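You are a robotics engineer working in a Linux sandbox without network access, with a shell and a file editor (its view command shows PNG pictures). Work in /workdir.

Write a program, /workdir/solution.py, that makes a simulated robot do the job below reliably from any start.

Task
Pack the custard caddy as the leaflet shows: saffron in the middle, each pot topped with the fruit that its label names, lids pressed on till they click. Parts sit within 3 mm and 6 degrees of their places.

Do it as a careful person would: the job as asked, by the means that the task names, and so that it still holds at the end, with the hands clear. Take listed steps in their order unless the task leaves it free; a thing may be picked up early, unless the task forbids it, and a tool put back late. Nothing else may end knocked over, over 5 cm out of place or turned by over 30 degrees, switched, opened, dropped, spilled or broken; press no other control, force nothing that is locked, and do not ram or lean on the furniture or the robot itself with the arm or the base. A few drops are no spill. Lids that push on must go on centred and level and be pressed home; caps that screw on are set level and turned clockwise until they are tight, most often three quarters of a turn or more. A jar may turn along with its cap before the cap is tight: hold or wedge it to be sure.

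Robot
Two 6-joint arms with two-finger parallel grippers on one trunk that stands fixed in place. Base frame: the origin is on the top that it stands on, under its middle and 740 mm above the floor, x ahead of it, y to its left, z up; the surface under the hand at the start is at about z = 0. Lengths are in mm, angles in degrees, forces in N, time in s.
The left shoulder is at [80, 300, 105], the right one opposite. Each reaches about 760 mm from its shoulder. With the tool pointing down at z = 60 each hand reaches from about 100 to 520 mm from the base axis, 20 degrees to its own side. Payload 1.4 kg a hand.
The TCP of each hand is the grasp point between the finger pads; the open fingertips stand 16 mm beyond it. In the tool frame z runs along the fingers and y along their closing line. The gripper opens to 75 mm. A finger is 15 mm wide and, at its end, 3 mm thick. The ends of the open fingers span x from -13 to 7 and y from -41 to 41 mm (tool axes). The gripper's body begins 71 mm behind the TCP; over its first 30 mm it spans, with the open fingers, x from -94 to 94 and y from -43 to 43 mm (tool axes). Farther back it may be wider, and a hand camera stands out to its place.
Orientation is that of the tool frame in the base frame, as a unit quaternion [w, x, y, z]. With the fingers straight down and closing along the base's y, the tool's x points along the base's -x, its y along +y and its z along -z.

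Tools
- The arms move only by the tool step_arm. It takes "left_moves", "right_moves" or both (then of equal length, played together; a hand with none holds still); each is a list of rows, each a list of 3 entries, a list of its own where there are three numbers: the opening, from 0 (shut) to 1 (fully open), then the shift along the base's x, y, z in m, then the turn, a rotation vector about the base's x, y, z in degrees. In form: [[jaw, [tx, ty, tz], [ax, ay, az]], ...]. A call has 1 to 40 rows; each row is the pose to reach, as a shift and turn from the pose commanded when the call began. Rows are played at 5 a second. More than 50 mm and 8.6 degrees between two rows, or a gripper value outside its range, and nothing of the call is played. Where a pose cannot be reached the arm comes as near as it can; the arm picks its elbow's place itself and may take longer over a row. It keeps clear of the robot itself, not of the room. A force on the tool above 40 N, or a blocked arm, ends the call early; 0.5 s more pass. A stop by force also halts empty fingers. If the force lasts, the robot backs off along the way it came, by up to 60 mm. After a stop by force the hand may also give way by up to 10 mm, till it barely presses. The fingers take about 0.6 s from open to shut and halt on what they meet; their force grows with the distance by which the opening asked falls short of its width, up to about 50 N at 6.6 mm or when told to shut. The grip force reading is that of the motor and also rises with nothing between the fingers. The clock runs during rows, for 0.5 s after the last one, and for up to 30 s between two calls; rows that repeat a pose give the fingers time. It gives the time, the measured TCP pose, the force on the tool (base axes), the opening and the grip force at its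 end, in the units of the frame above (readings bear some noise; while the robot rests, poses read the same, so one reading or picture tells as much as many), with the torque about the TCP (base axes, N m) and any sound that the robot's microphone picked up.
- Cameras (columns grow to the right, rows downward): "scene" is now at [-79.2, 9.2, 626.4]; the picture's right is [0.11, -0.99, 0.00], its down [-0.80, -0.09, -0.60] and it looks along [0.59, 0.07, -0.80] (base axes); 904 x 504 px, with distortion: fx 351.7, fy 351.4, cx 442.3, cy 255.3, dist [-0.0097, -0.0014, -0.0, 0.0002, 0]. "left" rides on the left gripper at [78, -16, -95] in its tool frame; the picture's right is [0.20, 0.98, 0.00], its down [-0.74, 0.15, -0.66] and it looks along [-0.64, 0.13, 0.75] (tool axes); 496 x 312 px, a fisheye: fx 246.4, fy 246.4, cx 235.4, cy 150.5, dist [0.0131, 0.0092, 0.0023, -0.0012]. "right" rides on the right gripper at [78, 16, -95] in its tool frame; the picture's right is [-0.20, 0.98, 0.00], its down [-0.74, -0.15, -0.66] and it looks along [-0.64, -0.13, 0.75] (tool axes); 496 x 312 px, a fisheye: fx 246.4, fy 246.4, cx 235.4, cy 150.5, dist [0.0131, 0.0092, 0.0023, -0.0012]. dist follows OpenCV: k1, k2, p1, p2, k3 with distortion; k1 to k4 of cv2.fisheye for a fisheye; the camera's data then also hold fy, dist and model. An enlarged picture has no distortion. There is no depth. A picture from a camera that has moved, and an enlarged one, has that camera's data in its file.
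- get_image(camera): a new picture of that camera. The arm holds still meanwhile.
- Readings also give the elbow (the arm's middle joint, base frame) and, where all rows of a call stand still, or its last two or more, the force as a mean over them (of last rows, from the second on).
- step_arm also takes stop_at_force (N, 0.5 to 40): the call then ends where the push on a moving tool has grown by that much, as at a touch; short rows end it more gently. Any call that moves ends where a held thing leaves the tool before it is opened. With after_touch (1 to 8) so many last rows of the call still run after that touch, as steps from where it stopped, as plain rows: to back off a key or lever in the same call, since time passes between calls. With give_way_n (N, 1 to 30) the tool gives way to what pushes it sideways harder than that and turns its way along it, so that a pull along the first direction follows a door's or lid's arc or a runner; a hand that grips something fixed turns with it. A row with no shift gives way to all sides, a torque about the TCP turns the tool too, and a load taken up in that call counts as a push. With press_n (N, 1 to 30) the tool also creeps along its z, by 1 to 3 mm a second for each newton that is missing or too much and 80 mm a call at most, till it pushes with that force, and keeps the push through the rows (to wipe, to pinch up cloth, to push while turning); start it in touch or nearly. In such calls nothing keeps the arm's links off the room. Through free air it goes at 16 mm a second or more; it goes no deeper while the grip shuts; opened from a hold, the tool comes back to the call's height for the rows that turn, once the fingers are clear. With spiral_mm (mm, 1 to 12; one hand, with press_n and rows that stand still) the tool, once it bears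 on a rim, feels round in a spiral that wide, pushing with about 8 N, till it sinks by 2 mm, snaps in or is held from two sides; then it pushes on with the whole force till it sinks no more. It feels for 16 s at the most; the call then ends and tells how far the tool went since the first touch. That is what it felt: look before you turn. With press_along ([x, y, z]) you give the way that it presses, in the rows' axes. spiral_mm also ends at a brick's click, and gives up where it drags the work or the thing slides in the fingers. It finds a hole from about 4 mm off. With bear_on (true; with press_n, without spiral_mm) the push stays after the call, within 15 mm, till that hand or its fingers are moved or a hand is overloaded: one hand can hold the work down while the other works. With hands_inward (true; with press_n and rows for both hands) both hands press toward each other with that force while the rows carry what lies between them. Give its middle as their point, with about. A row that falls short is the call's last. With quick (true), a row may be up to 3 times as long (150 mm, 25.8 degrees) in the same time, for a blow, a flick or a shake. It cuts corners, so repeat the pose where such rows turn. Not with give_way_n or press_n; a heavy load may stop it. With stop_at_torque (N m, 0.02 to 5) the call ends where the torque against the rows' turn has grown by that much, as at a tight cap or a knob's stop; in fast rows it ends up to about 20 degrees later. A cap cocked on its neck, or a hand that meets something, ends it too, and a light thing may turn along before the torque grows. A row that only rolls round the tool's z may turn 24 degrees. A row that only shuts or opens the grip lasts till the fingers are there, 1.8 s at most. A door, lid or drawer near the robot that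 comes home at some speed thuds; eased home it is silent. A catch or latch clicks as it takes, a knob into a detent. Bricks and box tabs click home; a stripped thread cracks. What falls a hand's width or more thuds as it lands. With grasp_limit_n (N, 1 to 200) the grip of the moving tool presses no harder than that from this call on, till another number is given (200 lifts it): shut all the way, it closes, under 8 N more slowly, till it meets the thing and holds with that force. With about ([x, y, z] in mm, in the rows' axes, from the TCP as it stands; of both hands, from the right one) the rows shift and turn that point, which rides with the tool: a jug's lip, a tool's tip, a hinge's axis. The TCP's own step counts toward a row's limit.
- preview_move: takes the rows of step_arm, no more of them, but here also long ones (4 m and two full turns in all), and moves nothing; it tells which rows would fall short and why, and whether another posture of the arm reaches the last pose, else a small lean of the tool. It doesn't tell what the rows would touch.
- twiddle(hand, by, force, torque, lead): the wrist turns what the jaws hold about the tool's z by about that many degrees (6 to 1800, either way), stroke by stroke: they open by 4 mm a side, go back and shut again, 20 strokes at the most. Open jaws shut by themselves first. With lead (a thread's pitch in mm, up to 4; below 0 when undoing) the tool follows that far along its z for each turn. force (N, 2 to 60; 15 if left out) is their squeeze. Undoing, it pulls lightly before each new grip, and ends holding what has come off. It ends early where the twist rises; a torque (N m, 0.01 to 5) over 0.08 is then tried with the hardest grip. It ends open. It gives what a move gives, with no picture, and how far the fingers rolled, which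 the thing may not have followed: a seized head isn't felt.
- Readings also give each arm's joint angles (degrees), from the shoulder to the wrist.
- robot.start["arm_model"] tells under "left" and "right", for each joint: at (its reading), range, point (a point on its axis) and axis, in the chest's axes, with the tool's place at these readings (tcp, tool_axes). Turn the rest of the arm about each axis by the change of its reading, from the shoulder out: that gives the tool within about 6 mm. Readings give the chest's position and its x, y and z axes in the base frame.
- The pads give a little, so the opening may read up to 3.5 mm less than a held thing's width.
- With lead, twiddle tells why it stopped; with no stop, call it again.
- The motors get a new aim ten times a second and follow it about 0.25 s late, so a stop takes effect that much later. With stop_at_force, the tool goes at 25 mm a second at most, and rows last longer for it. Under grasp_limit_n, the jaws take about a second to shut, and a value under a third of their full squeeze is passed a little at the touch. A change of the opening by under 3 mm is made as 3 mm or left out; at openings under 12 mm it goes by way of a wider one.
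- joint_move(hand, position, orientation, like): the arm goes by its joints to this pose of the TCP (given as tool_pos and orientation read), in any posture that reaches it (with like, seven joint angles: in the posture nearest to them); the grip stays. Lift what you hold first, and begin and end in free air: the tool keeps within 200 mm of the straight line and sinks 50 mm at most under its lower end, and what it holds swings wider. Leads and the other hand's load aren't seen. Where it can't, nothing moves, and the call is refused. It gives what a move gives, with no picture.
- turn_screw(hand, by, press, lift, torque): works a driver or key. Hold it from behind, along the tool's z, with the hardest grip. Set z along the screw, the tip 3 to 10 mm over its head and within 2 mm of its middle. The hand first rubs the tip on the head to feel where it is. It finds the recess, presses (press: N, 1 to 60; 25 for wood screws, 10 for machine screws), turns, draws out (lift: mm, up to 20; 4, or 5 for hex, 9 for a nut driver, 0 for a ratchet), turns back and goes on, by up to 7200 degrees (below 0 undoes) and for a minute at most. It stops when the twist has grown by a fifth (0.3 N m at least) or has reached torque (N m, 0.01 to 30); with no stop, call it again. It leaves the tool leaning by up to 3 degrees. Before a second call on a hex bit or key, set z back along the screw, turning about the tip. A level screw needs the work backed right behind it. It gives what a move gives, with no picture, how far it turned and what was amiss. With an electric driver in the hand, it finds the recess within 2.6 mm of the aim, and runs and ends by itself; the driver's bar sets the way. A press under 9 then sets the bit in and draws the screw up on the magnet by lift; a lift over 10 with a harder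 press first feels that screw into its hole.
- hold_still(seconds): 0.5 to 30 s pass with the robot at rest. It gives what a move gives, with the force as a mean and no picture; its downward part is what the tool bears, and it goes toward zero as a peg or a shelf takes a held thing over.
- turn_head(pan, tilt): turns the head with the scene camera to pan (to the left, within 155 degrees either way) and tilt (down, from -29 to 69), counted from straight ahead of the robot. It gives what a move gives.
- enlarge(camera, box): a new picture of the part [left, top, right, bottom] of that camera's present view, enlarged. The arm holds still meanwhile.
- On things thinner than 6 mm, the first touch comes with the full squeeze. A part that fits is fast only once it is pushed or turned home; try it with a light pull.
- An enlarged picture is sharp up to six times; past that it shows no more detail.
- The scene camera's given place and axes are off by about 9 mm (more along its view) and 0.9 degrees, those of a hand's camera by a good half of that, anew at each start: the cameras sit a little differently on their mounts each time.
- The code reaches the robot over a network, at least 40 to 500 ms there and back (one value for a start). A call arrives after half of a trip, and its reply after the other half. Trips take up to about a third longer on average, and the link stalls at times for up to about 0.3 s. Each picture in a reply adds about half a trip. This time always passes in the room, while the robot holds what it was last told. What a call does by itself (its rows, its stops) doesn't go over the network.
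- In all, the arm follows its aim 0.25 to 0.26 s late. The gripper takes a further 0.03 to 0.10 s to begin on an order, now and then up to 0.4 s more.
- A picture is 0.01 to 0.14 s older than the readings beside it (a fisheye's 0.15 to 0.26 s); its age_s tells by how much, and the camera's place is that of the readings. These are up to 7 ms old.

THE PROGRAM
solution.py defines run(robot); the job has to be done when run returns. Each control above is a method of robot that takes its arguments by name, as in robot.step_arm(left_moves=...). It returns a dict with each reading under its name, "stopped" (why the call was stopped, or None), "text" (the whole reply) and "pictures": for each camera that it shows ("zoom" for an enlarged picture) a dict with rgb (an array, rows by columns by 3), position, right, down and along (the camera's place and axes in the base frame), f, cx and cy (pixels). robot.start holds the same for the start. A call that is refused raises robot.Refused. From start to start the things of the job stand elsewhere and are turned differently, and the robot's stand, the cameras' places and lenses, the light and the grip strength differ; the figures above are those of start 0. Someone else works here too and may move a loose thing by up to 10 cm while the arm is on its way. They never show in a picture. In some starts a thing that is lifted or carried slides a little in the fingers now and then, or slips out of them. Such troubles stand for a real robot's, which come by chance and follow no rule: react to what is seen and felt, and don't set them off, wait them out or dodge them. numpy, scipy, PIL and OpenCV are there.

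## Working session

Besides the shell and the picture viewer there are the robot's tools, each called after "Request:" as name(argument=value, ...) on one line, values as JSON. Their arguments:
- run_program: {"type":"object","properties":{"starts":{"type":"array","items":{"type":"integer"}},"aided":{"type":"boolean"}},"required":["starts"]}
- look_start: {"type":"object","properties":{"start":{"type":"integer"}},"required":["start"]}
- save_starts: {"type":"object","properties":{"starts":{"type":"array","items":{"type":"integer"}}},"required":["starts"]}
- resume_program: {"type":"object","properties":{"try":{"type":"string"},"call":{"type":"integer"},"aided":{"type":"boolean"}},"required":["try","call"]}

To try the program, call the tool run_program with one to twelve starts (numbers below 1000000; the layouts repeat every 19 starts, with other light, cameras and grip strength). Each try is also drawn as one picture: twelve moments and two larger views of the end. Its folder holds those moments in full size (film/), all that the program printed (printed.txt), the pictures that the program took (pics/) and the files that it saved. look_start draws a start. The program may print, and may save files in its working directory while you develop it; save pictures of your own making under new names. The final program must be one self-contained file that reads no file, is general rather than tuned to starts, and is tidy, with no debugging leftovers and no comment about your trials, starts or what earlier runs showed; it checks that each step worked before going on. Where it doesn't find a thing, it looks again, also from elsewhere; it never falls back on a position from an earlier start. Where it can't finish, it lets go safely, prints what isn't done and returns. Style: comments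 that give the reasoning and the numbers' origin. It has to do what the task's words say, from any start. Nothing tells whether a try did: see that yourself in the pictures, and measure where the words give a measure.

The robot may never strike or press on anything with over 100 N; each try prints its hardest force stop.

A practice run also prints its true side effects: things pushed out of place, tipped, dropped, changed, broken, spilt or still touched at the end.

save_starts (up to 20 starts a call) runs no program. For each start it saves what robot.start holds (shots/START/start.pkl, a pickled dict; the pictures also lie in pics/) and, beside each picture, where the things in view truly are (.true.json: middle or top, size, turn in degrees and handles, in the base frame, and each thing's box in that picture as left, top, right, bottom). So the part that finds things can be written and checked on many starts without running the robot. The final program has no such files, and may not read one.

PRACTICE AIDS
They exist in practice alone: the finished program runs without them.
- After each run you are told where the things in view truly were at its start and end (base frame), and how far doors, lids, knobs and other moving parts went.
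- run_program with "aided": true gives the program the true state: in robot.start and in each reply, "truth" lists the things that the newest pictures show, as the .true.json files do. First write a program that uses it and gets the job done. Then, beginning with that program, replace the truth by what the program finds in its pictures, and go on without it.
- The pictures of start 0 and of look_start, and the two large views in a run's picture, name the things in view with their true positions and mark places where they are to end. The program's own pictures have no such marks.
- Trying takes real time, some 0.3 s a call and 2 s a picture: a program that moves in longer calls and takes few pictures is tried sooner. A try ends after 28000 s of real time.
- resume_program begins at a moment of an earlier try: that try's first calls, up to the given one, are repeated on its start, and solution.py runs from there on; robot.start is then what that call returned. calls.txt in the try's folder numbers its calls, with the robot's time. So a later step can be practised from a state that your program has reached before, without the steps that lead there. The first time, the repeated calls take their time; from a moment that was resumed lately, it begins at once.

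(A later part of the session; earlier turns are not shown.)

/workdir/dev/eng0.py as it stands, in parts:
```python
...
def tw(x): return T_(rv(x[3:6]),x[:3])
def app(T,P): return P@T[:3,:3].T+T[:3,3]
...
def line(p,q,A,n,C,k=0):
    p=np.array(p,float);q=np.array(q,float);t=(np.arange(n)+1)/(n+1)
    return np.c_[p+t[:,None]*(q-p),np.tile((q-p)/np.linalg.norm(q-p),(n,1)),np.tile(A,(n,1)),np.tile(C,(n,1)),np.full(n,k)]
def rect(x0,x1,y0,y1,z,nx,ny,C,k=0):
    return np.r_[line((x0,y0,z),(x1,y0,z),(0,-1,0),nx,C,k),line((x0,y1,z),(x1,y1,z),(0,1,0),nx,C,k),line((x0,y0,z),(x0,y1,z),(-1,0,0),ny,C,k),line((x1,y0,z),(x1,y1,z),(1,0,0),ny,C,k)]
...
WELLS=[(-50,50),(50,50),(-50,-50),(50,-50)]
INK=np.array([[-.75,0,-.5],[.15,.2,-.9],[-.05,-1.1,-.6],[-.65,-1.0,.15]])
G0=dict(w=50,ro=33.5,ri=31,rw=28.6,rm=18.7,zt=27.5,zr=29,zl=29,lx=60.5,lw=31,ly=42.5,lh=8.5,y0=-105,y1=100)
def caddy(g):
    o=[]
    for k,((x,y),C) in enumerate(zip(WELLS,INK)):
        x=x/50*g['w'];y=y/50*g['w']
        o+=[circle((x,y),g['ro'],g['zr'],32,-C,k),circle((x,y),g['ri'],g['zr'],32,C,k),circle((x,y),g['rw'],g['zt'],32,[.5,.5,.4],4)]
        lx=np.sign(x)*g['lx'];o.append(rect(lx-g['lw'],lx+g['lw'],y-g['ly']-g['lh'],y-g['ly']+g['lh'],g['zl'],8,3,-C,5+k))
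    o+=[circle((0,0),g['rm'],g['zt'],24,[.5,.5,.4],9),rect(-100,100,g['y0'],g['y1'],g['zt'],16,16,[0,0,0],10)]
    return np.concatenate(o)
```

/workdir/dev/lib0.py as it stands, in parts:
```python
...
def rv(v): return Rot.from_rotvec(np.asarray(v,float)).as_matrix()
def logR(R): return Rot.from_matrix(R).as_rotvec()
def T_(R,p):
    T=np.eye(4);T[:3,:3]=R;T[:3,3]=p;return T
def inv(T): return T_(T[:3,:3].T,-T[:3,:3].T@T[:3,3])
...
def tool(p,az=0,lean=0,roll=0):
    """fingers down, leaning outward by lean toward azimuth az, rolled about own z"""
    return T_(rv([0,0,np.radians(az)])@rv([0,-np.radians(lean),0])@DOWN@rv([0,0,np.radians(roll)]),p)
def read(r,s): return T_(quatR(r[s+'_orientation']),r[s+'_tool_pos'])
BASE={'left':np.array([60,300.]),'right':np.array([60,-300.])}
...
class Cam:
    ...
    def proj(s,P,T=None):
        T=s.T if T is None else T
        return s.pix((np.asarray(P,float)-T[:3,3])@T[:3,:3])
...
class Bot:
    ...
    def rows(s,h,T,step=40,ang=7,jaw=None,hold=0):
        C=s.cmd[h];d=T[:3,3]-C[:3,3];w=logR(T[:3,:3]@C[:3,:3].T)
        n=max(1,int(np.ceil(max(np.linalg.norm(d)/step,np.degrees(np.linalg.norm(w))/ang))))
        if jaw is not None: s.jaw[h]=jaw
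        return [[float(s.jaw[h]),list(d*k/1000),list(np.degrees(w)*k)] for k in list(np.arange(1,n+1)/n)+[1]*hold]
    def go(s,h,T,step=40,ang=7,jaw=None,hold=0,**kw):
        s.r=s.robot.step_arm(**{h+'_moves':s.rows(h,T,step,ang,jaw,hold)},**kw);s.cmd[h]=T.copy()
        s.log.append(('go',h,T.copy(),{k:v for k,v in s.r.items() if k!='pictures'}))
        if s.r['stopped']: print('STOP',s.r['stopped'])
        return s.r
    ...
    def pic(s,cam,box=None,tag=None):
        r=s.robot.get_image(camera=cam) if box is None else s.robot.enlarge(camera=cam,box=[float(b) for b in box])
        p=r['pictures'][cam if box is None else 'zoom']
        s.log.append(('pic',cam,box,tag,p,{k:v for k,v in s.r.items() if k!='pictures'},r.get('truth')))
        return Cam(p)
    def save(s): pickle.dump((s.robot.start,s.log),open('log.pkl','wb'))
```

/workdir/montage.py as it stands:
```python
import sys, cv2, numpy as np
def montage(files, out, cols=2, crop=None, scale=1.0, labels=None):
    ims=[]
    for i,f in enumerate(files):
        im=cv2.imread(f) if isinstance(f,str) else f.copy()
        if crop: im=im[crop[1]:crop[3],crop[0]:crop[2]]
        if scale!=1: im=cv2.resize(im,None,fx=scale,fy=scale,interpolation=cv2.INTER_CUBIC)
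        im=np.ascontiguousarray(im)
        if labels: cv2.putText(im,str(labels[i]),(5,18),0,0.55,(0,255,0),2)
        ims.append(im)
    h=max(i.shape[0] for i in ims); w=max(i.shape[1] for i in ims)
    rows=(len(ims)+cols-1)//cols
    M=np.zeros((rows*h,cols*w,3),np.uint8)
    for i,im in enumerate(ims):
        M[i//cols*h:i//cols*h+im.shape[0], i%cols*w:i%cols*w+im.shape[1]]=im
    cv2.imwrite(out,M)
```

View /workdir/tmp/a.png

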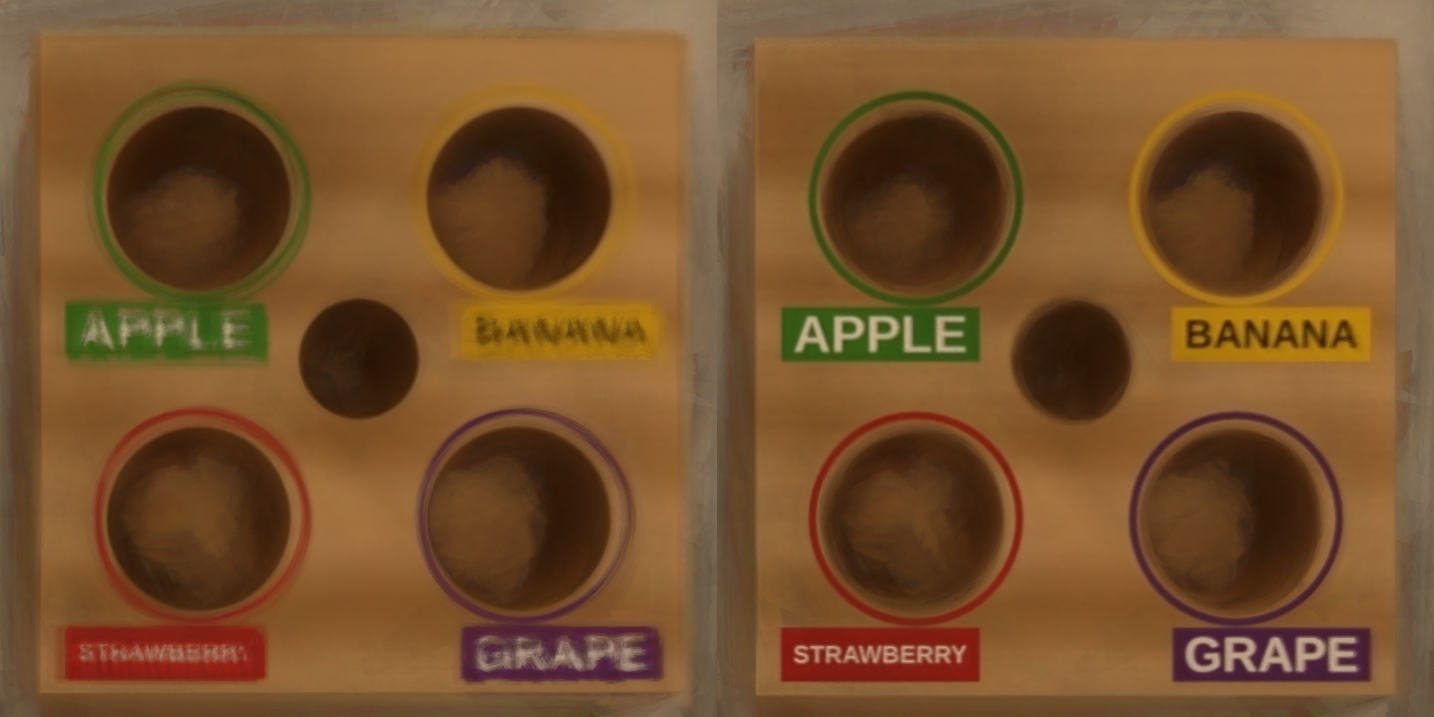

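```bash
cd /workdir; export OMP_NUM_THREADS=1 OPENBLAS_NUM_THREADS=1; python3 - <<'E'
s=open('dev/eng0.py').read()
s=s.replace("INK=np.array([[-.75,0,-.5],[.15,.2,-.9],[-.05,-1.1,-.6],[-.65,-1.0,.15]])","INK=np.array([[-.7,-.3,-.6],[.15,.17,-.02],[-.3,-.9,-.8],[-.65,-.9,-.45]])")
s=s.replace("G0=dict(w=50,ro=33.5,ri=31,rw=28.6,rm=18.7,zt=27.5,zr=29,zl=29,lx=60.5,lw=31,ly=42.5,lh=8.5,y0=-105,y1=100)","G0=dict(w=50,ro=33.5,ri=31.2,rw=28.55,rm=18.55,zt=27,zr=29,zl=29.2,lx=61,lw=30.8,ly=42.5,lh=8.3,y0=-105,y1=100,x1=100,zo=29)")
s=s.replace("rect(-100,100,g['y0'],g['y1'],g['zt']","rect(-g['x1'],g['x1'],g['y0'],g['y1'],g['zo']")
open('dev/eng0.py','w').write(s)
E
python3 dev/cad2.py
cat > dev/kin1.py <<'E'
import sys;sys.path[:0]=['/workdir/dev','/workdir']
from eng0 import *
V=pickle.load(open('/workdir/tmp/cad2.pkl','rb'))
PTS=np.array([[0,0,64],[20,0,105],[20,0,369],[265,0,429],[339.1,0,429],[339.1,0,429.]])
AX=np.array([[0,0,1],[0,1,0],[0,1,0],[0,1,0],[0,0,1],[1,0,0.]])
TOOL0=T_(np.array([[0,0,1],[0,1,0],[-1,0,0.]]),[505.4,0,385])
def qof(r,h):
    j=np.array(r[h+'_joint angles']);s=-1 if h=='left' else 1
    return np.radians([s*j[0],j[1],j[3]-90,j[4],-s*(j[5]-90),s*j[6]])
def fk(h,q,links=False):
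    T=T_(np.eye(3),[*BASE[h],0]);o=[]
    for p,a,t in zip(PTS,AX,q):
        o.append((app(T,p),T[:3,:3]@a));R=rv(a*t);T=T@T_(R,p-R@p)
    return (T@TOOL0,o) if links else T@TOOL0
def dT(A,B): return np.r_[A[:3,3]-B[:3,3],np.degrees(logR(A[:3,:3]@B[:3,:3].T))]
def gtorque(h,q):
    T,o=fk(h,q,True);ms=[(1.47,(o[1][0]+o[2][0])/2,1),(0.98,(o[2][0]+o[3][0])/2,2),(0.47,(o[3][0]+o[4][0])/2,3),(0.4,o[4][0],4),(0.6,app(T,np.array([-44,0,-100.])),5)]
    return np.array([sum(np.cross(c-p,[0,0,-9.81*m])@a for m,c,k in ms if k>=i)/1000 for i,(p,a) in enumerate(o)])
if __name__=='__main__':
  for s in (0,8):
    for h in ('left','right'):
        D=[v for v in V if v[0]==s and v[1]==h]
        Q=[qof(v[3],h) for v in D];Rd=[read(v[3],h) for v in D];Tc=[v[5]@inv(v[4]) for v in D]
        print(s,h,'fk vs read',np.abs([dT(fk(h,q),r) for q,r in zip(Q,Rd)]).max(0).round(2))
        Ms=[inv(r)@Cam(v[2]).T for r,v in zip(Rd,D)];M=Ms[0];print(' M',M[:3,3].round(1),np.abs([dT(m,M) for m in Ms]).max(0).round(2))
        G=[gtorque(h,q) for q in Q]
        for name,sg in (('mount only',[5]*3+[.05]*3+[1e-6]*6+[1e-6]*6+[.5,.5,.3,1e-4,1e-4,.005]),('offsets',[5]*3+[.02]*3+[.04]*6+[1e-6]*6+[.5,.5,.3,1e-4,1e-4,.005]),('off+flex',[5]*3+[.02]*3+[.04]*6+[.01]*6+[.5,.5,.3,1e-4,1e-4,.005]),('+base',[5]*3+[.02]*3+[.04]*6+[.01]*6+[5,5,5,.02,.02,.02])):
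            sg=np.array(sg)
            def f(x):
                return np.array([dT(tw(x[18:])@fk(h,q+x[6:12]+x[12:18]*g)@inv(fk(h,q))@r@M@tw(x[:6]),t) for q,g,r,t in zip(Q,G,Rd,Tc)])
            x=least_squares(lambda y:np.r_[(f(y*sg)/[.5,.5,.5,.15,.15,.15]).ravel(),y],np.zeros(24)).x*sg
            print('  ',name,f(x).std(0).round(2))
            if name in('off+flex','+base'): print('      ',x[:3].round(1),np.degrees(x[3:6]).round(2),'off',np.degrees(x[6:12]).round(2),'flex',np.degrees(x[12:18]).round(2),x[18:21].round(1),np.degrees(x[21:]).round(2))
E
python3 dev/kin1.py
```

```text
{'w': 50.0, 'ro': 33.42, 'ri': 31.18, 'rw': 28.57, 'rm': 18.54, 'zt': 26.82, 'zr': 29.0, 'zl': 29.23, 'lx': 61.02, 'lw': 30.85, 'ly': 42.5, 'lh': 8.36, 'y0': -104.93, 'y1': 99.87, 'x1': 99.93, 'zo': 28.64} 0.1378691796563667
[(0, np.float64(0.16)), (1, np.float64(1.0)), (2, np.float64(0.12)), (3, np.float64(0.11)), (4, np.float64(0.15)), (5, np.float64(0.09)), (6, np.float64(0.22)), (7, np.float64(0.1)), (8, np.float64(0.1)), (9, np.float64(0.11)), (10, np.float64(0.13))]
{(0, 'left'): array([0., 0., 0.]), (0, 'right'): array([0., 0., 0.]), (0, 'scene'): array([0., 0., 0.]), (8, 'left'): array([0., 0., 0.]), (8, 'right'): array([0., 0., 0.]), (8, 'scene'): array([0., 0., 0.])}
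0 left fk vs read [0.33 0.46 0.57 0.16 0.12 0.17]
 M [ 77.9 -16.9 -95.2] [0.84 0.71 0.71 0.14 0.16 0.14]
   mount only [0.97 1.45 1.94 0.54 1.01 0.39]
   offsets [0.62 0.46 0.72 0.21 0.06 0.16]
   off+flex [0.59 0.48 0.72 0.19 0.06 0.16]
       [ 3.6 -0.8  5.8] [-0.61  0.61 -0.1 ] off [ 1.07 -0.09 -1.27  2.09  1.35 -0.48] flex [-0.    0.04  0.3   0.1   0.28 -0.  ] [ 0.4 -1.1 -0.1] [ 0.   -0.   -1.06]
   +base [0.35 0.35 0.22 0.06 0.06 0.13]
       [ 3.4 -0.5  5.5] [-0.58  0.58 -0.13] off [ 1.3   0.38 -0.4   2.55  0.57 -0.54] flex [-0.    0.04  0.09  0.38  0.36 -0.  ] [ 5.1 -0.7 -5.1] [ 0.09 -1.15 -1.08]
0 right fk vs read [0.36 0.46 0.62 0.12 0.15 0.18]
 M [ 78.   16.6 -94.7] [0.69 0.95 0.47 0.21 0.17 0.12]
   mount only [0.78 0.8  1.86 0.42 0.89 0.53]
   offsets [0.43 0.4  0.44 0.07 0.07 0.14]
   off+flex [0.42 0.39 0.37 0.07 0.08 0.14]
       [-7.4  3.9 -9. ] [-0.19 -0.64  0.27] off [ 1.33 -0.73  0.43 -2.24  1.25 -0.79] flex [ 0.    0.05 -0.04  0.35  0.2   0.  ] [-0.8 -0.3 -0.1] [-0.   -0.   -1.42]
   +base [0.47 0.35 0.28 0.06 0.07 0.11]
       [-7.4  4.4 -9.6] [-0.16 -0.63  0.24] off [ 0.65 -0.51 -0.09 -2.2   1.59 -0.73] flex [0.   0.03 0.02 0.25 0.14 0.  ] [-3.3 -2.2 -2.4] [-0.28 -0.19 -0.86]
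8 left fk vs read [0.47 0.57 0.54 0.11 0.09 0.14]
 M [ 78.  -15.5 -95.4] [0.74 1.12 0.28 0.1  0.07 0.11]
   mount only [1.19 1.38 2.2  1.05 0.71 0.58]
   offsets [1.02 0.38 0.79 0.14 0.1  0.15]
   off+flex [0.95 0.47 0.79 0.13 0.1  0.15]
       [-2.4 -1.2 -0.2] [-0.53 -0.38 -0.27] off [-2.58 -0.48 -0.8  -3.56  0.98 -0.4 ] flex [-0.    0.07  0.23 -0.07  0.62  0.  ] [-2.  -3.6 -0.2] [ 0.   -0.    2.41]
   +base [0.51 0.35 0.24 0.06 0.07 0.12]
       [-1.7 -0.5 -0.3] [-0.55 -0.5  -0.22] off [-0.92 -0.07  0.1  -3.37  0.02 -0.22] flex [-0.    0.04  0.03  0.1   0.45 -0.  ] [-6.6 -3.7 -4.5] [ 0.34 -0.78  1.43]
8 right fk vs read [0.57 0.44 0.49 0.12 0.08 0.12]
 M [ 77.6  16.2 -94.4] [0.39 0.4  0.3  0.11 0.13 0.13]
   mount only [0.67 0.57 0.8  0.45 0.22 0.37]
   offsets [0.39 0.38 0.51 0.15 0.1  0.27]
   off+flex [0.41 0.38 0.5  0.15 0.1  0.27]
       [-0.4  2.5 -4.3] [-0.07 -0.29  0.58] off [ 1.31 -0.28  0.77 -1.54 -0.47  2.19] flex [-0.    0.01 -0.06  0.32  0.23  0.  ] [-0.3 -1.3  0. ] [-0.   -0.   -0.95]
   +base [0.35 0.39 0.27 0.11 0.1  0.15]
       [-0.3  2.2 -4.3] [-0.08 -0.26  0.57] off [ 0.54  0.16  0.03 -1.65  0.32  2.48] flex [ 0.    0.02  0.09  0.39  0.25 -0.  ] [-0.5 -4.9 -2.1] [-0.34 -0.89 -0.27]
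```

```bash
cd /workdir
cat > solution.py <<'E'
import sys;sys.path.insert(0,'/workdir/dev')
from lib0 import *
def run(robot):
    b=Bot(robot)
    sc=Cam(robot.start['pictures']['scene'])
    M={h:inv(read(robot.start,h))@Cam(robot.start['pictures'][h]).T for h in BASE}
    def shot(h,P,rad,tag):
        c=Cam(robot.start['pictures'][h])
        if h!='scene': c.T=read(b.r,h)@M[h]
        u=c.proj(P);r=rad*c.f/np.linalg.norm(c.T[:3,3]-P)
        hh,w=c.rgb.shape[:2]
        b.pic(h,np.clip([u[0]-r,u[1]-r,u[0]+r,u[1]+r],0,[w,hh,w,hh]),tag)
    def viewpose(h,P,el,dist,az):
        d=rv([0,0,np.radians(az)])@rv([0,np.radians(el),0])@[1,0,0]
        T=tool([0,0,0],az,min(35,90-el-50+15));T[:3,3]=np.array(P)-d*dist-T[:3,:3]@M[h][:3,3]
        return T
    for h,sg in (('left',1),('right',-1)):
        b.go(h,tool([380,280*sg,190],0,20))
        for jaw in (1,.7,.4,.15,0):
            b.go(h,tool([240,90*sg,110],-50*sg,0),jaw=jaw,hold=3);b.pic(h,[125,60,345,280],'fingers')
            if jaw in(1,.4): b.pic(h,[135,70,225,160],'tip');b.pic(h,[240,70,330,160],'tip')
        b.go(h,tool([380,280*sg,190],0,20),jaw=1)
    # gripper seen from the scene camera: side and front
    h='left'
    for lean,roll,jaw in ((80,-90,0),(80,0,.4),(80,90,1)):
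        T=tool([330,60,300],-60,lean,0);b.go(h,T);T=tool([330,60,300],-60,lean,roll);b.go(h,T,jaw=jaw,hold=2)
        shot('scene',(read(b.r,h)@[0,0,-45,1])[:3],85,'grip')
    b.go(h,tool([330,60,300],-60,80,0));b.go(h,tool([380,280,190],0,20))
    tr=robot.start['truth']
    for h,P,rad,views in (('left',[318,271,37],48,((75,150,-10),(45,140,-10),(25,170,-10))),('left',[507,365,24],35,((70,130,8),(40,150,20))),('left',[239,218,14],28,((70,130,-25),)),
                          ('right',[345,-267,32],48,((85,150,5),(60,140,5),(40,140,5),(22,170,5))),('right',[344,-179,21],30,((80,130,22),(35,140,22),(50,130,70))),('right',[203,-130,14],28,((80,130,50),(45,130,50))),('right',[500,-259,11],25,((60,150,5),))):
        for el,dist,az in views:
            T=viewpose(h,P,el,dist,az)
            if T[2,3]<95 and False: continue
            # keep the fingers high enough
            k=0
            while T[2,3]<92:
                k+=1;d=rv([0,0,np.radians(az)])@rv([0,np.radians(el),0])@[1,0,0]
                T=tool([0,0,0],az,min(75,90-el-50+15+3*k));T[:3,3]=np.array(P)-d*(dist+k)-T[:3,:3]@M[h][:3,3]
            U=T.copy();U[2,3]+=40
            if 'short by' in robot.preview_move(**{h+'_moves':b.rows(h,T)})['text']: print('skip',P,el);continue
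            b.go(h,U);b.go(h,T,hold=2);shot(h,np.array(P,float),rad,'obj');b.go(h,U)
        b.go(h,tool([380,280*(1 if h=='left' else -1),190],0,20))
    b.save()
E
```

```text
(no output)
```

Request:
run_program(starts=[0], aided=true)

```text
start 0: the program crashed; ended at 76 s after 74 calls; force stops 0; side effects: none; picture: runs/007_start0/film.png
truly, at the start (base frame, mm): custard caddy middle [363.0, 12.0, 15.0], turned -98.0 degrees; saffron tin middle [507.0, 365.0, 24.0], turned 95.0 degrees; custard pot middle [252.0, 399.0, 37.0], turned -126.0 degrees; custard pot middle [318.0, 271.0, 37.0], turned 90.0 degrees; custard pot middle [428.0, 454.0, 27.0], turned 8.0 degrees; custard pot middle [418.0, 271.0, 37.0], turned 90.0 degrees; ripe strawberry middle [203.0, -130.0, 14.0], turned 112.0 degrees; seedless grape middle [500.0, -259.0, 11.0], turned -29.0 degrees; apple piece middle [344.0, -179.0, 21.0], turned 54.0 degrees; banana slice middle [239.0, 218.0, 14.0], turned 165.0 degrees; dome lid middle [345.0, -267.0, 32.0], turned -3.0 degrees; dome lid middle [298.0, -455.0, 22.0], turned 41.0 degrees; dome lid middle [418.0, -261.0, 32.0], turned 89.0 degrees; dome lid middle [420.0, -441.0, 22.0], turned 89.0 degrees; pot board middle [368.0, 275.0, 5.0], turned -90.0 degrees; lid board middle [368.0, -264.0, 5.0], turned -91.0 degrees
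truly, at the end (base frame, mm): custard caddy middle [363.0, 12.0, 15.0], turned -98.0 degrees; saffron tin middle [507.0, 365.0, 24.0], turned 95.0 degrees; custard pot middle [252.0, 399.0, 37.0], turned -126.0 degrees; custard pot middle [318.0, 271.0, 37.0], turned 90.0 degrees; custard pot middle [428.0, 454.0, 27.0], turned 8.0 degrees; custard pot middle [418.0, 271.0, 37.0], turned 90.0 degrees; ripe strawberry middle [203.0, -130.0, 14.0], turned 112.0 degrees; seedless grape middle [500.0, -259.0, 11.0], turned -29.0 degrees; apple piece middle [344.0, -179.0, 21.0], turned 54.0 degrees; banana slice middle [239.0, 218.0, 14.0], turned 165.0 degrees; dome lid middle [345.0, -267.0, 32.0], turned -3.0 degrees; dome lid middle [298.0, -455.0, 22.0], turned 41.0 degrees; dome lid middle [418.0, -261.0, 32.0], turned 89.0 degrees; dome lid middle [420.0, -441.0, 22.0], turned 89.0 degrees; lemon wedge middle [368.0, 183.0, 20.0], turned 175.0 degrees; pot board middle [368.0, 275.0, 5.0], turned -90.0 degrees
Traceback (most recent call last):
  File "solution.py", line 42, in run
    b.go(h,U);b.go(h,T,hold=2);shot(h,np.array(P,float),rad,'obj');b.go(h,U)
                               ~~~~^^^^^^^^^^^^^^^^^^^^^^^^^^^^^^^
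  File "solution.py", line 12, in shot
    b.pic(h,np.clip([u[0]-r,u[1]-r,u[0]+r,u[1]+r],0,[w,hh,w,hh]),tag)
    ~~~~~^^^^^^^^^^^^^^^^^^^^^^^^^^^^^^^^^^^^^^^^^^^^^^^^^^^^^^^^^^^^
  File "/workdir/dev/lib0.py", line 71, in pic
    r=s.robot.get_image(camera=cam) if box is None else s.robot.enlarge(camera=cam,box=[float(b) for b in box])
                                                        ~~~~~~~~~~~~~~~^^^^^^^^^^^^^^^^^^^^^^^^^^^^^^^^^^^^^^^^
Refused: the box must be [left, top, right, bottom]
```

```bash
cd /workdir; ls runs/007_start0/pics | tail -1; cat runs/007_start0/printed.txt | head -5; python3 - <<'E'
s=open('solution.py').read()
s=s.replace("        b.pic(h,np.clip([u[0]-r,u[1]-r,u[0]+r,u[1]+r],0,[w,hh,w,hh]),tag)","        try: b.pic(h,np.clip([u[0]-r,u[1]-r,u[0]+r,u[1]+r],0,[w,hh,w,hh]),tag)\n        except robot.Refused: print('out',P,u)")
s=s.replace("min(35,90-el-50+15)","max(0,50-el+12)").replace("min(75,90-el-50+15+3*k));","max(0,50-el+12+min(k/3,8)));").replace("(dist+k)","(dist+k*1.5)").replace("while T[2,3]<92","while T[2,3]<88 and k<100")
s=s.replace("((75,150,-10),(45,140,-10),(25,170,-10))","((65,150,-10),(45,140,-10),(22,150,-10))")
open('solution.py','w').write(s)
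E
```

```text
079_zoom.png
Traceback (most recent call last):
```

Request:
run_program(starts=[0], aided=true)

```text
start 0: the program ran to its end; ended at 122 s after 126 calls; force stops 0; side effects: none; picture: runs/008_start0/film.png
truly, at the start (base frame, mm): custard caddy middle [363.0, 12.0, 15.0], turned -98.0 degrees; saffron tin middle [507.0, 365.0, 24.0], turned 95.0 degrees; custard pot middle [252.0, 399.0, 37.0], turned -126.0 degrees; custard pot middle [318.0, 271.0, 37.0], turned 90.0 degrees; custard pot middle [428.0, 454.0, 27.0], turned 8.0 degrees; custard pot middle [418.0, 271.0, 37.0], turned 90.0 degrees; ripe strawberry middle [203.0, -130.0, 14.0], turned 112.0 degrees; seedless grape middle [500.0, -259.0, 11.0], turned -29.0 degrees; apple piece middle [344.0, -179.0, 21.0], turned 54.0 degrees; banana slice middle [239.0, 218.0, 14.0], turned 165.0 degrees; dome lid middle [345.0, -267.0, 32.0], turned -3.0 degrees; dome lid middle [298.0, -455.0, 22.0], turned 41.0 degrees; dome lid middle [418.0, -261.0, 32.0], turned 89.0 degrees; dome lid middle [420.0, -441.0, 22.0], turned 89.0 degrees; pot board middle [368.0, 275.0, 5.0], turned -90.0 degrees; lid board middle [368.0, -264.0, 5.0], turned -91.0 degrees
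truly, at the end (base frame, mm): custard caddy middle [363.0, 12.0, 15.0], turned -98.0 degrees; saffron tin middle [508.0, 437.0, 20.0], turned 17.0 degrees; custard pot middle [252.0, 399.0, 37.0], turned -126.0 degrees; custard pot middle [318.0, 271.0, 37.0], turned 90.0 degrees; custard pot middle [428.0, 454.0, 27.0], turned 8.0 degrees; custard pot middle [418.0, 271.0, 37.0], turned 90.0 degrees; ripe strawberry middle [203.0, -130.0, 14.0], turned 112.0 degrees; seedless grape middle [500.0, -259.0, 11.0], turned -29.0 degrees; apple piece middle [344.0, -179.0, 21.0], turned 54.0 degrees; banana slice middle [239.0, 218.0, 14.0], turned 165.0 degrees; dome lid middle [345.0, -267.0, 32.0], turned -3.0 degrees; dome lid middle [298.0, -455.0, 22.0], turned 41.0 degrees; dome lid middle [418.0, -261.0, 32.0], turned 89.0 degrees; dome lid middle [420.0, -441.0, 22.0], turned 89.0 degrees; pot board middle [368.0, 275.0, 5.0], turned -90.0 degrees; lid board middle [368.0, -264.0, 5.0], turned -91.0 degrees
skip [507, 365, 24] 70
```

```bash
cd /workdir; python3 - <<'E'
import sys;sys.path[:0]=['/workdir/dev','/workdir']
from eng0 import *
from montage import montage
st,log=pickle.load(open('runs/008_start0/log.pkl','rb'))
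P=[l for l in log if l[0]=='pic']
for i,l in enumerate(P):
    if l[3] in('obj','grip'): print(i,l[1],l[3],l[5]['t'],[t['centre'] for t in l[6] if 'tin' in t['name']],l[5]['left_tool_pos'])
print([l[5][l[1]+'_gripper_width'] for l in P if l[3]=='fingers'])
g=lambda im:np.clip(255*(im[...,::-1]/255.)**0.6,0,255).astype(np.uint8)
montage([g(l[4]['rgb']) for l in P if l[3]=='obj'],'tmp/a.png',cols=4)
montage([g(P[i][4]['rgb']) for i in (0,1,2,4,5,6,8,9)],'tmp/b.png',cols=4,scale=.9)
E
```

```text
18 scene grip 35.0 [[507.0, 365.0, 24.0]] [329.3, 60.1, 301.2]
19 scene grip 39.8 [[507.0, 365.0, 24.0]] [331.2, 59.8, 300.7]
20 scene grip 44.4 [[507.0, 365.0, 24.0]] [330.6, 60.3, 301.7]
21 left obj 53.7 [[507.0, 365.0, 24.0]] [329.5, 287.5, 92.8]
22 left obj 57.5 [[507.0, 365.0, 24.0]] [317.2, 288.6, 89.6]
23 left obj 61.4 [[507.0, 365.0, 24.0]] [285.8, 294.2, 89.2]
24 left obj 67.1 [[508.0, 437.0, 20.0]] [482.2, 373.6, 92.3]
25 left obj 73.0 [[508.0, 437.0, 20.0]] [260.3, 227.0, 90.6]
26 right obj 78.3 [[508.0, 437.0, 20.0]] [377.8, 277.4, 192.6]
27 right obj 82.1 [[508.0, 437.0, 20.0]] [377.9, 277.5, 192.7]
28 right obj 85.6 [[508.0, 437.0, 20.0]] [378.0, 277.5, 192.8]
29 right obj 89.3 [[508.0, 437.0, 20.0]] [378.1, 277.6, 192.8]
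30 right obj 94.6 [[508.0, 437.0, 20.0]] [378.2, 277.7, 192.9]
31 right obj 98.6 [[508.0, 437.0, 20.0]] [378.3, 277.8, 193.0]
32 right obj 103.1 [[508.0, 437.0, 20.0]] [378.4, 277.9, 193.0]
33 right obj 110.2 [[508.0, 437.0, 20.0]] [378.5, 277.9, 193.1]
34 right obj 113.9 [[508.0, 437.0, 20.0]] [378.5, 278.0, 193.2]
35 right obj 119.8 [[508.0, 437.0, 20.0]] [378.6, 278.0, 193.2]
[75.0, 53.0, 30.0, 11.0, 0.0, 75.0, 53.0, 30.0, 11.0, 0.0]
```

View /workdir/tmp/a.png

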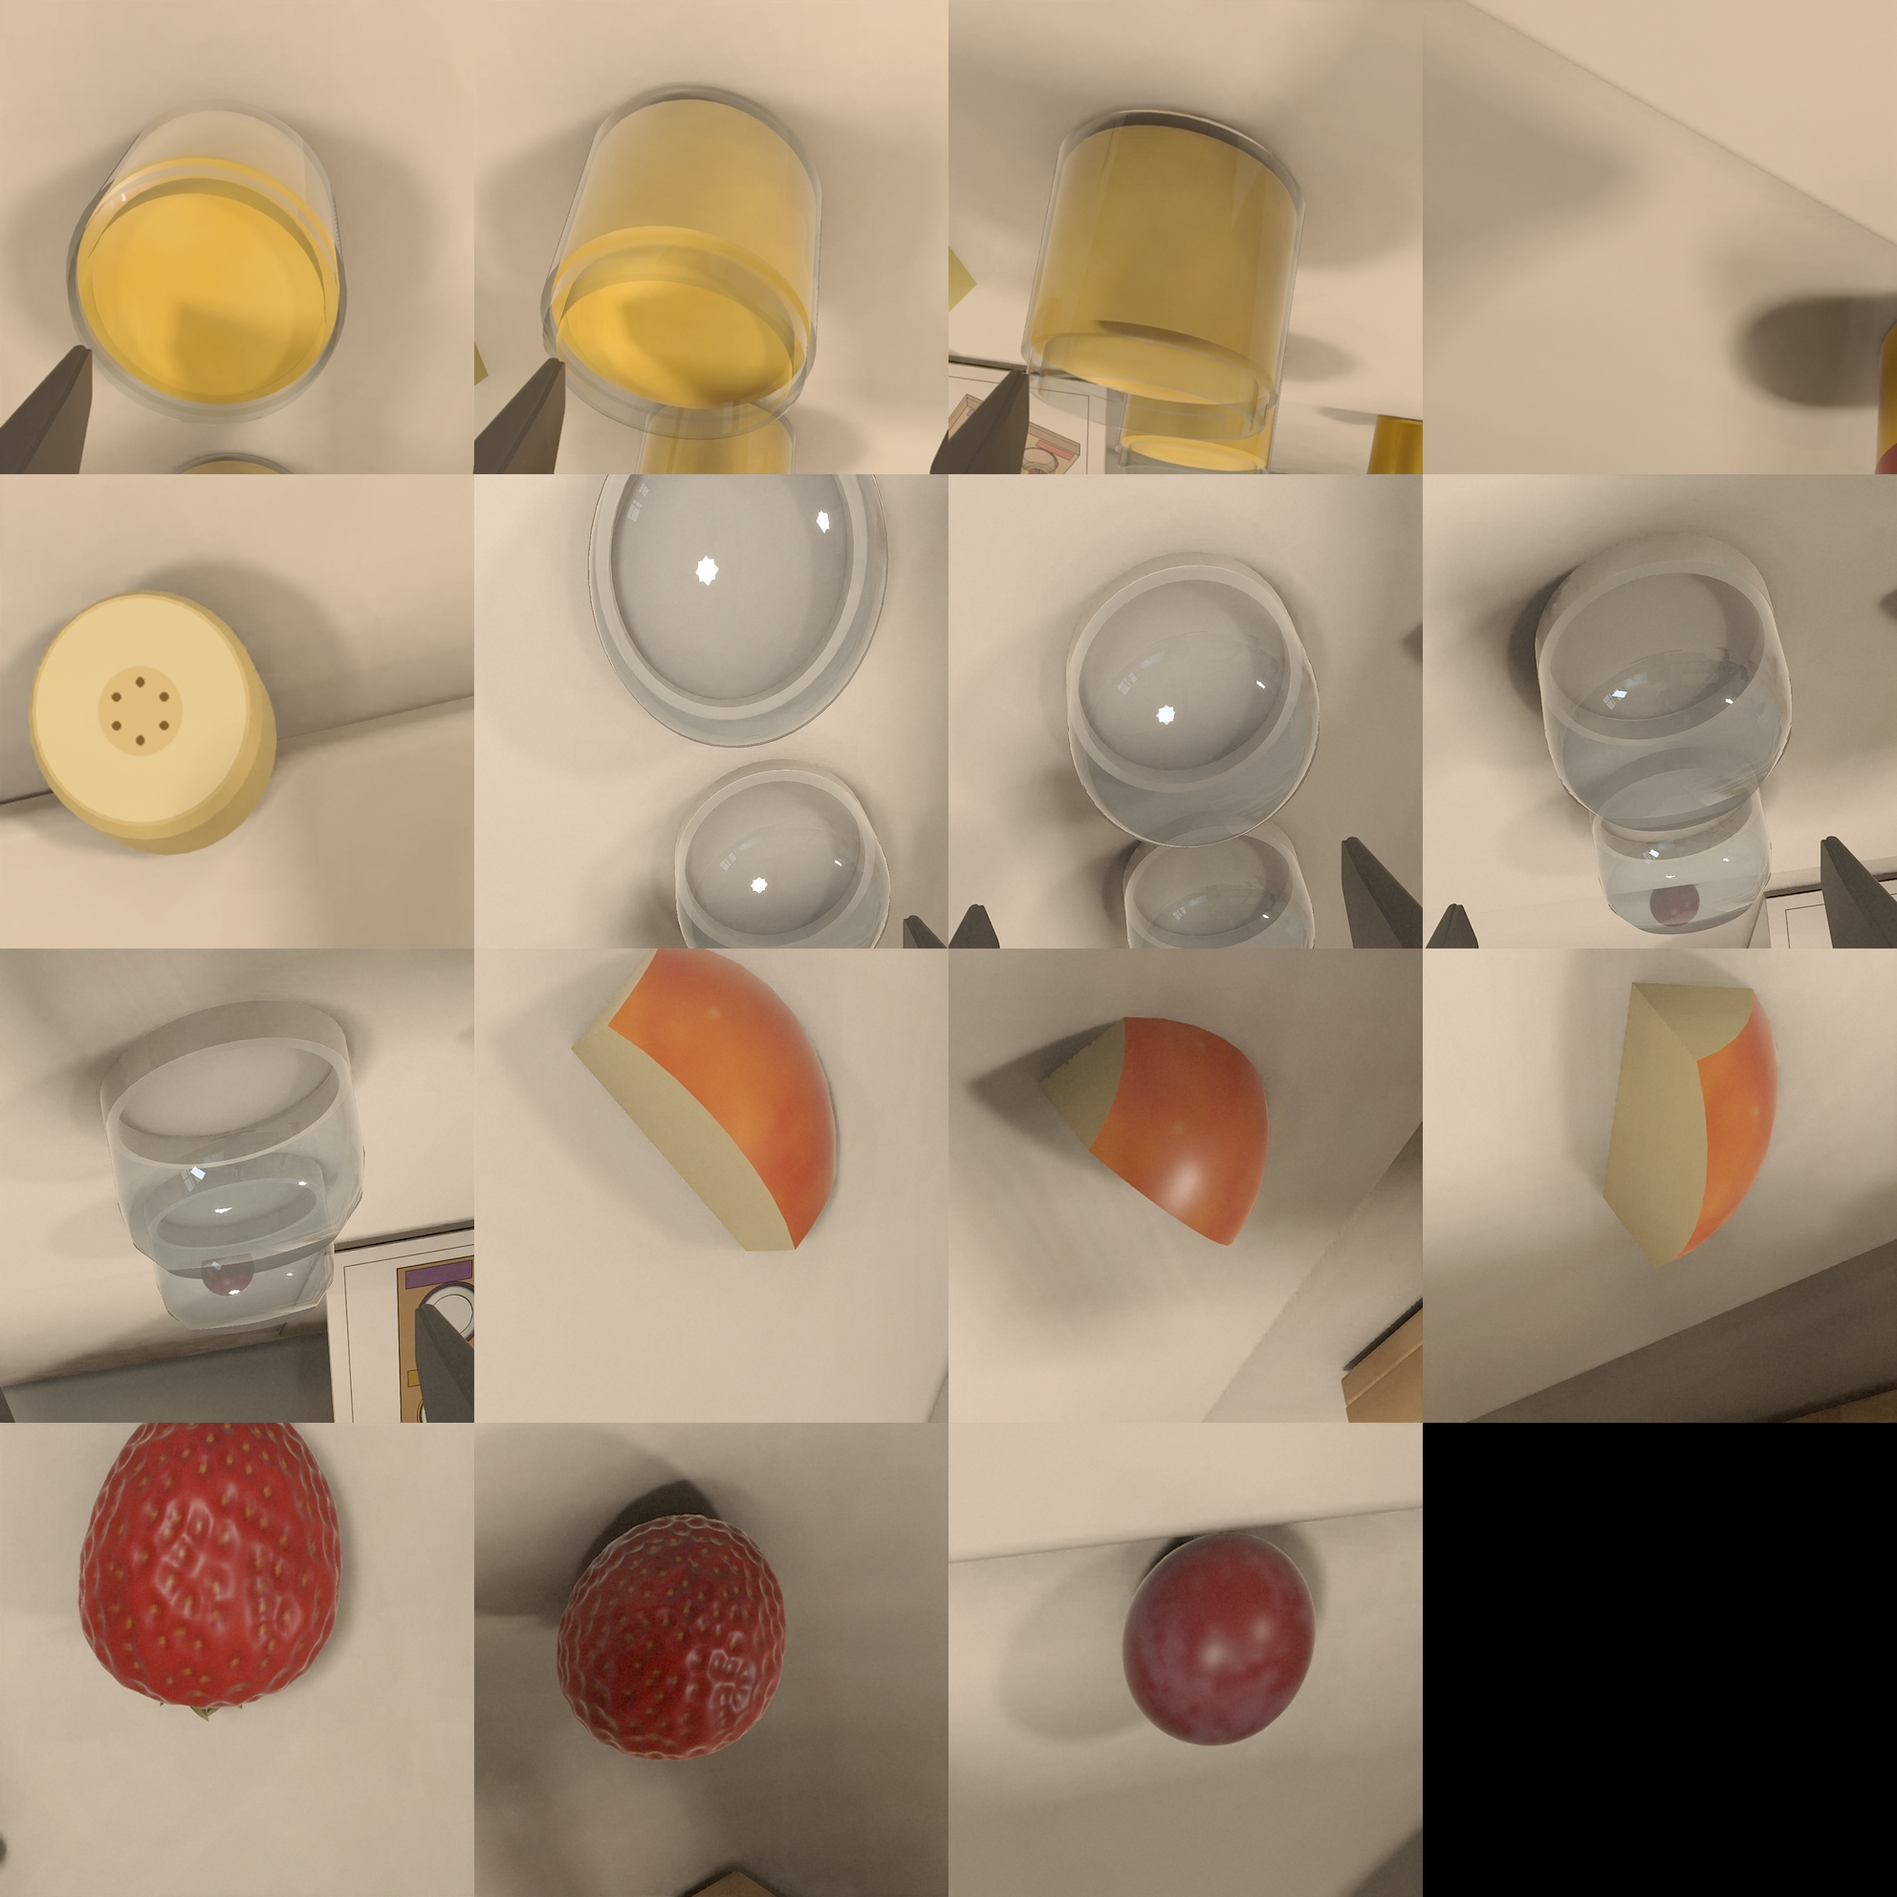

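View /workdir/tmp/b.png

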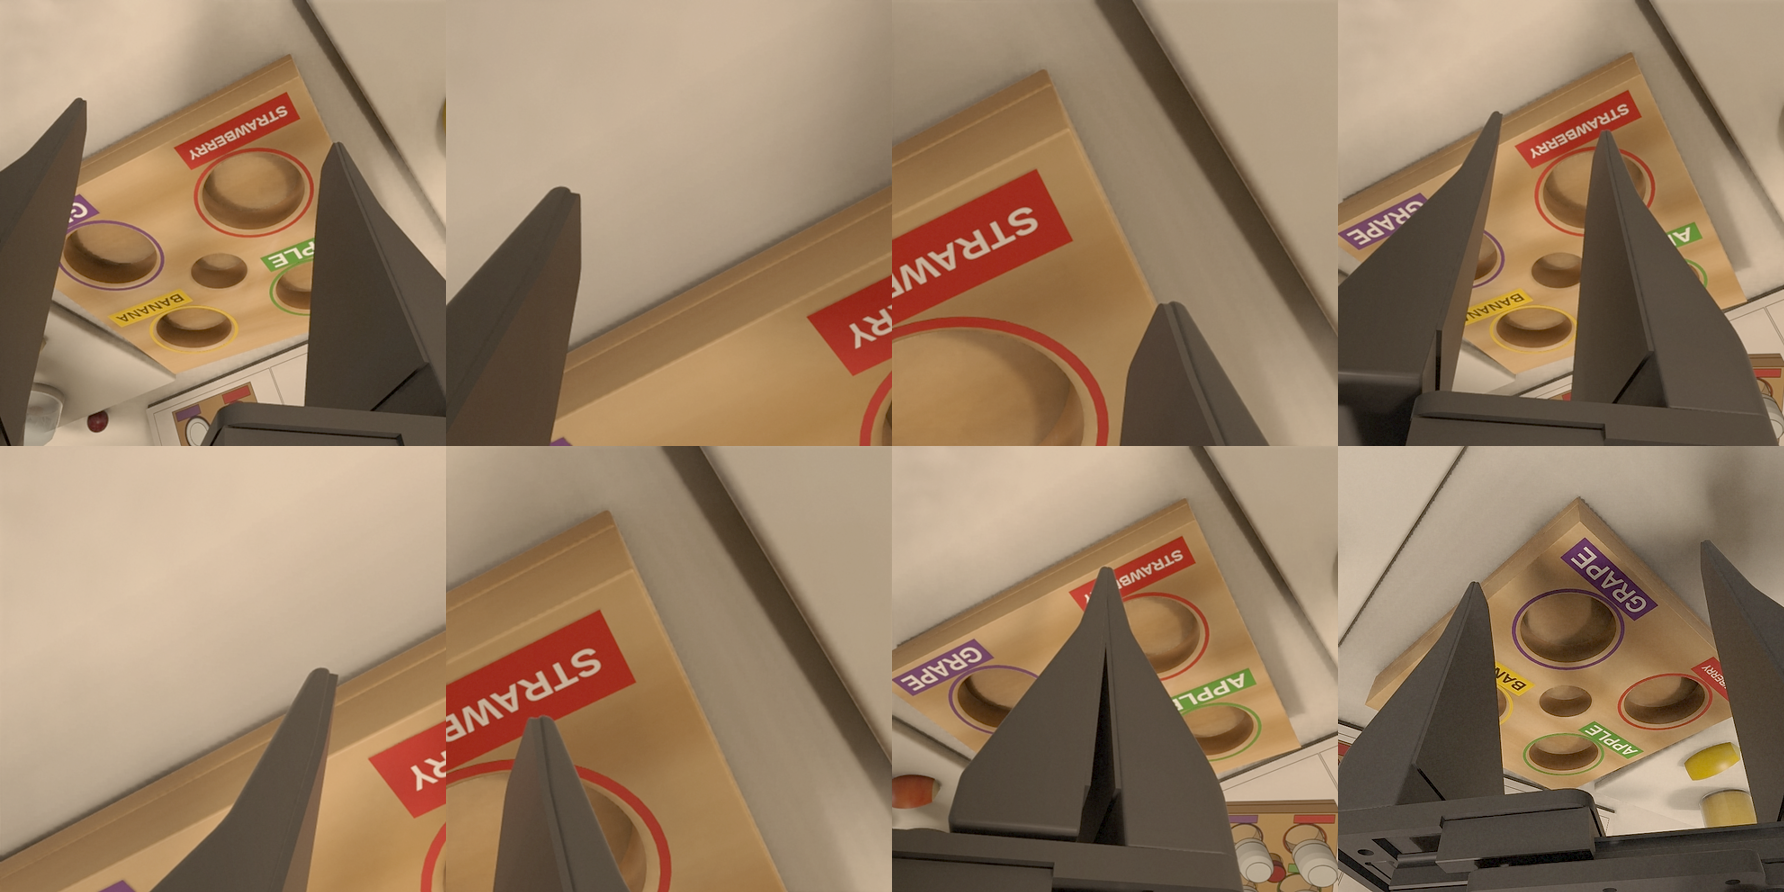

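```bash
cd /workdir; export OMP_NUM_THREADS=1 OPENBLAS_NUM_THREADS=1; cat > dev/cal0.py <<'E'
import sys;sys.path[:0]=['/workdir/dev','/workdir']
from kin1 import *
def calib(s):
    o={}
    for h in ('left','right'):
        D=[v for v in V if v[0]==s and v[1]==h]
        Q=[qof(v[3],h) for v in D];Rd=[read(v[3],h) for v in D];Tc=[v[5]@inv(v[4]) for v in D]
        Ms=[inv(r)@Cam(v[2]).T for r,v in zip(Rd,D)];M=Ms[0]@tw(np.mean([np.r_[(inv(Ms[0])@m)[:3,3],logR((inv(Ms[0])@m)[:3,:3])] for m in Ms],0))
        sg=np.array([5]*3+[.01]*3+[.04]*6+[.01]*6+[5,5,5,.02,.02,.02])
        def toolT(x,r,h=h):
            q=qof(r,h);return tw(x[18:])@fk(h,q+x[6:12]+x[12:18]*gtorque(h,q))@inv(fk(h,q))@read(r,h)
        f=lambda x:np.array([dT(toolT(x,v[3])@M@tw(x[:6]),t) for v,t in zip(D,Tc)])
        x=least_squares(lambda y:np.r_[(f(y*sg)/[.5,.5,.5,.15,.15,.15]).ravel(),y],np.zeros(24)).x*sg
        o[h]=(lambda r,x=x,toolT=toolT:toolT(x,r),M@tw(x[:6]),M)
    v=[v for v in V if v[0]==s and v[1]=='scene'][0];o['scene']=v[5]@inv(v[4])
    return o
E
cat > dev/fing0.py <<'E'
from cal0 import *
from montage import montage
C=calib(0)
for h in ('left','right'): print(C[h][1].round(3),C[h][2].round(4),sep='\n')
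st,log=pickle.load(open('/workdir/runs/008_start0/log.pkl','rb'))
P=[l for l in log if l[0]=='pic'];ims=[]
for i,ax,val in ((18,1,0),(19,0,0),(20,1,0)):
    c=Cam(P[i][4]);Tt=C['left'][0](P[i][5]);print(app(inv(Tt),C['scene'][:3,3]).round())
    a,z=np.meshgrid(np.arange(-110,110,.33),np.arange(-150,30,.33))
    Q=np.stack([a,0*a+val,z] if ax==1 else [0*a+val,a,z],-1)
    u=c.pix(app(inv(C['scene'])@Tt,Q)).astype(np.float32)
    im=cv2.remap(np.clip(255*(c.rgb[...,::-1]/255.)**0.55,0,255).astype(np.uint8),u[...,0],u[...,1],cv2.INTER_CUBIC)
    for k in range(-100,110,20): cv2.line(im,(int((k+110)/.33),0),(int((k+110)/.33),999),(0,255,255) if k else (0,0,255))
    for k in range(-140,30,20): cv2.line(im,(0,int((k+150)/.33)),(999,int((k+150)/.33)),(0,255,255) if k else (0,0,255))
    ims.append(im)
montage(ims,'/workdir/tmp/a.png',cols=3)
E
cd dev; python3 fing0.py
```

```text
[[ 2.0500e-01 -7.3400e-01 -6.4800e-01  7.5410e+01]
 [ 9.7900e-01  1.5000e-01  1.3900e-01 -1.2352e+01]
 [-5.0000e-03 -6.6300e-01  7.4900e-01 -9.0690e+01]
 [ 0.0000e+00  0.0000e+00  0.0000e+00  1.0000e+00]]
[[ 2.02300e-01 -7.39200e-01 -6.42400e-01  7.74977e+01]
 [ 9.79300e-01  1.53800e-01  1.31400e-01 -1.66835e+01]
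 [ 1.60000e-03 -6.55700e-01  7.55000e-01 -9.49804e+01]
 [ 0.00000e+00  0.00000e+00  0.00000e+00  1.00000e+00]]
[[-2.08000e-01 -7.37000e-01 -6.44000e-01  8.24640e+01]
 [ 9.78000e-01 -1.54000e-01 -1.40000e-01  9.02700e+00]
 [ 4.00000e-03 -6.59000e-01  7.53000e-01 -1.04865e+02]
 [ 0.00000e+00  0.00000e+00  0.00000e+00  1.00000e+00]]
[[ -0.2042  -0.739   -0.642   78.2209]
 [  0.9789  -0.1542  -0.1339  16.5206]
 [ -0.      -0.6558   0.7549 -94.5347]
 [  0.       0.       0.       1.    ]]
[ 396. -269. -226.]
[-272. -397. -223.]
[-396.  276. -226.]
```

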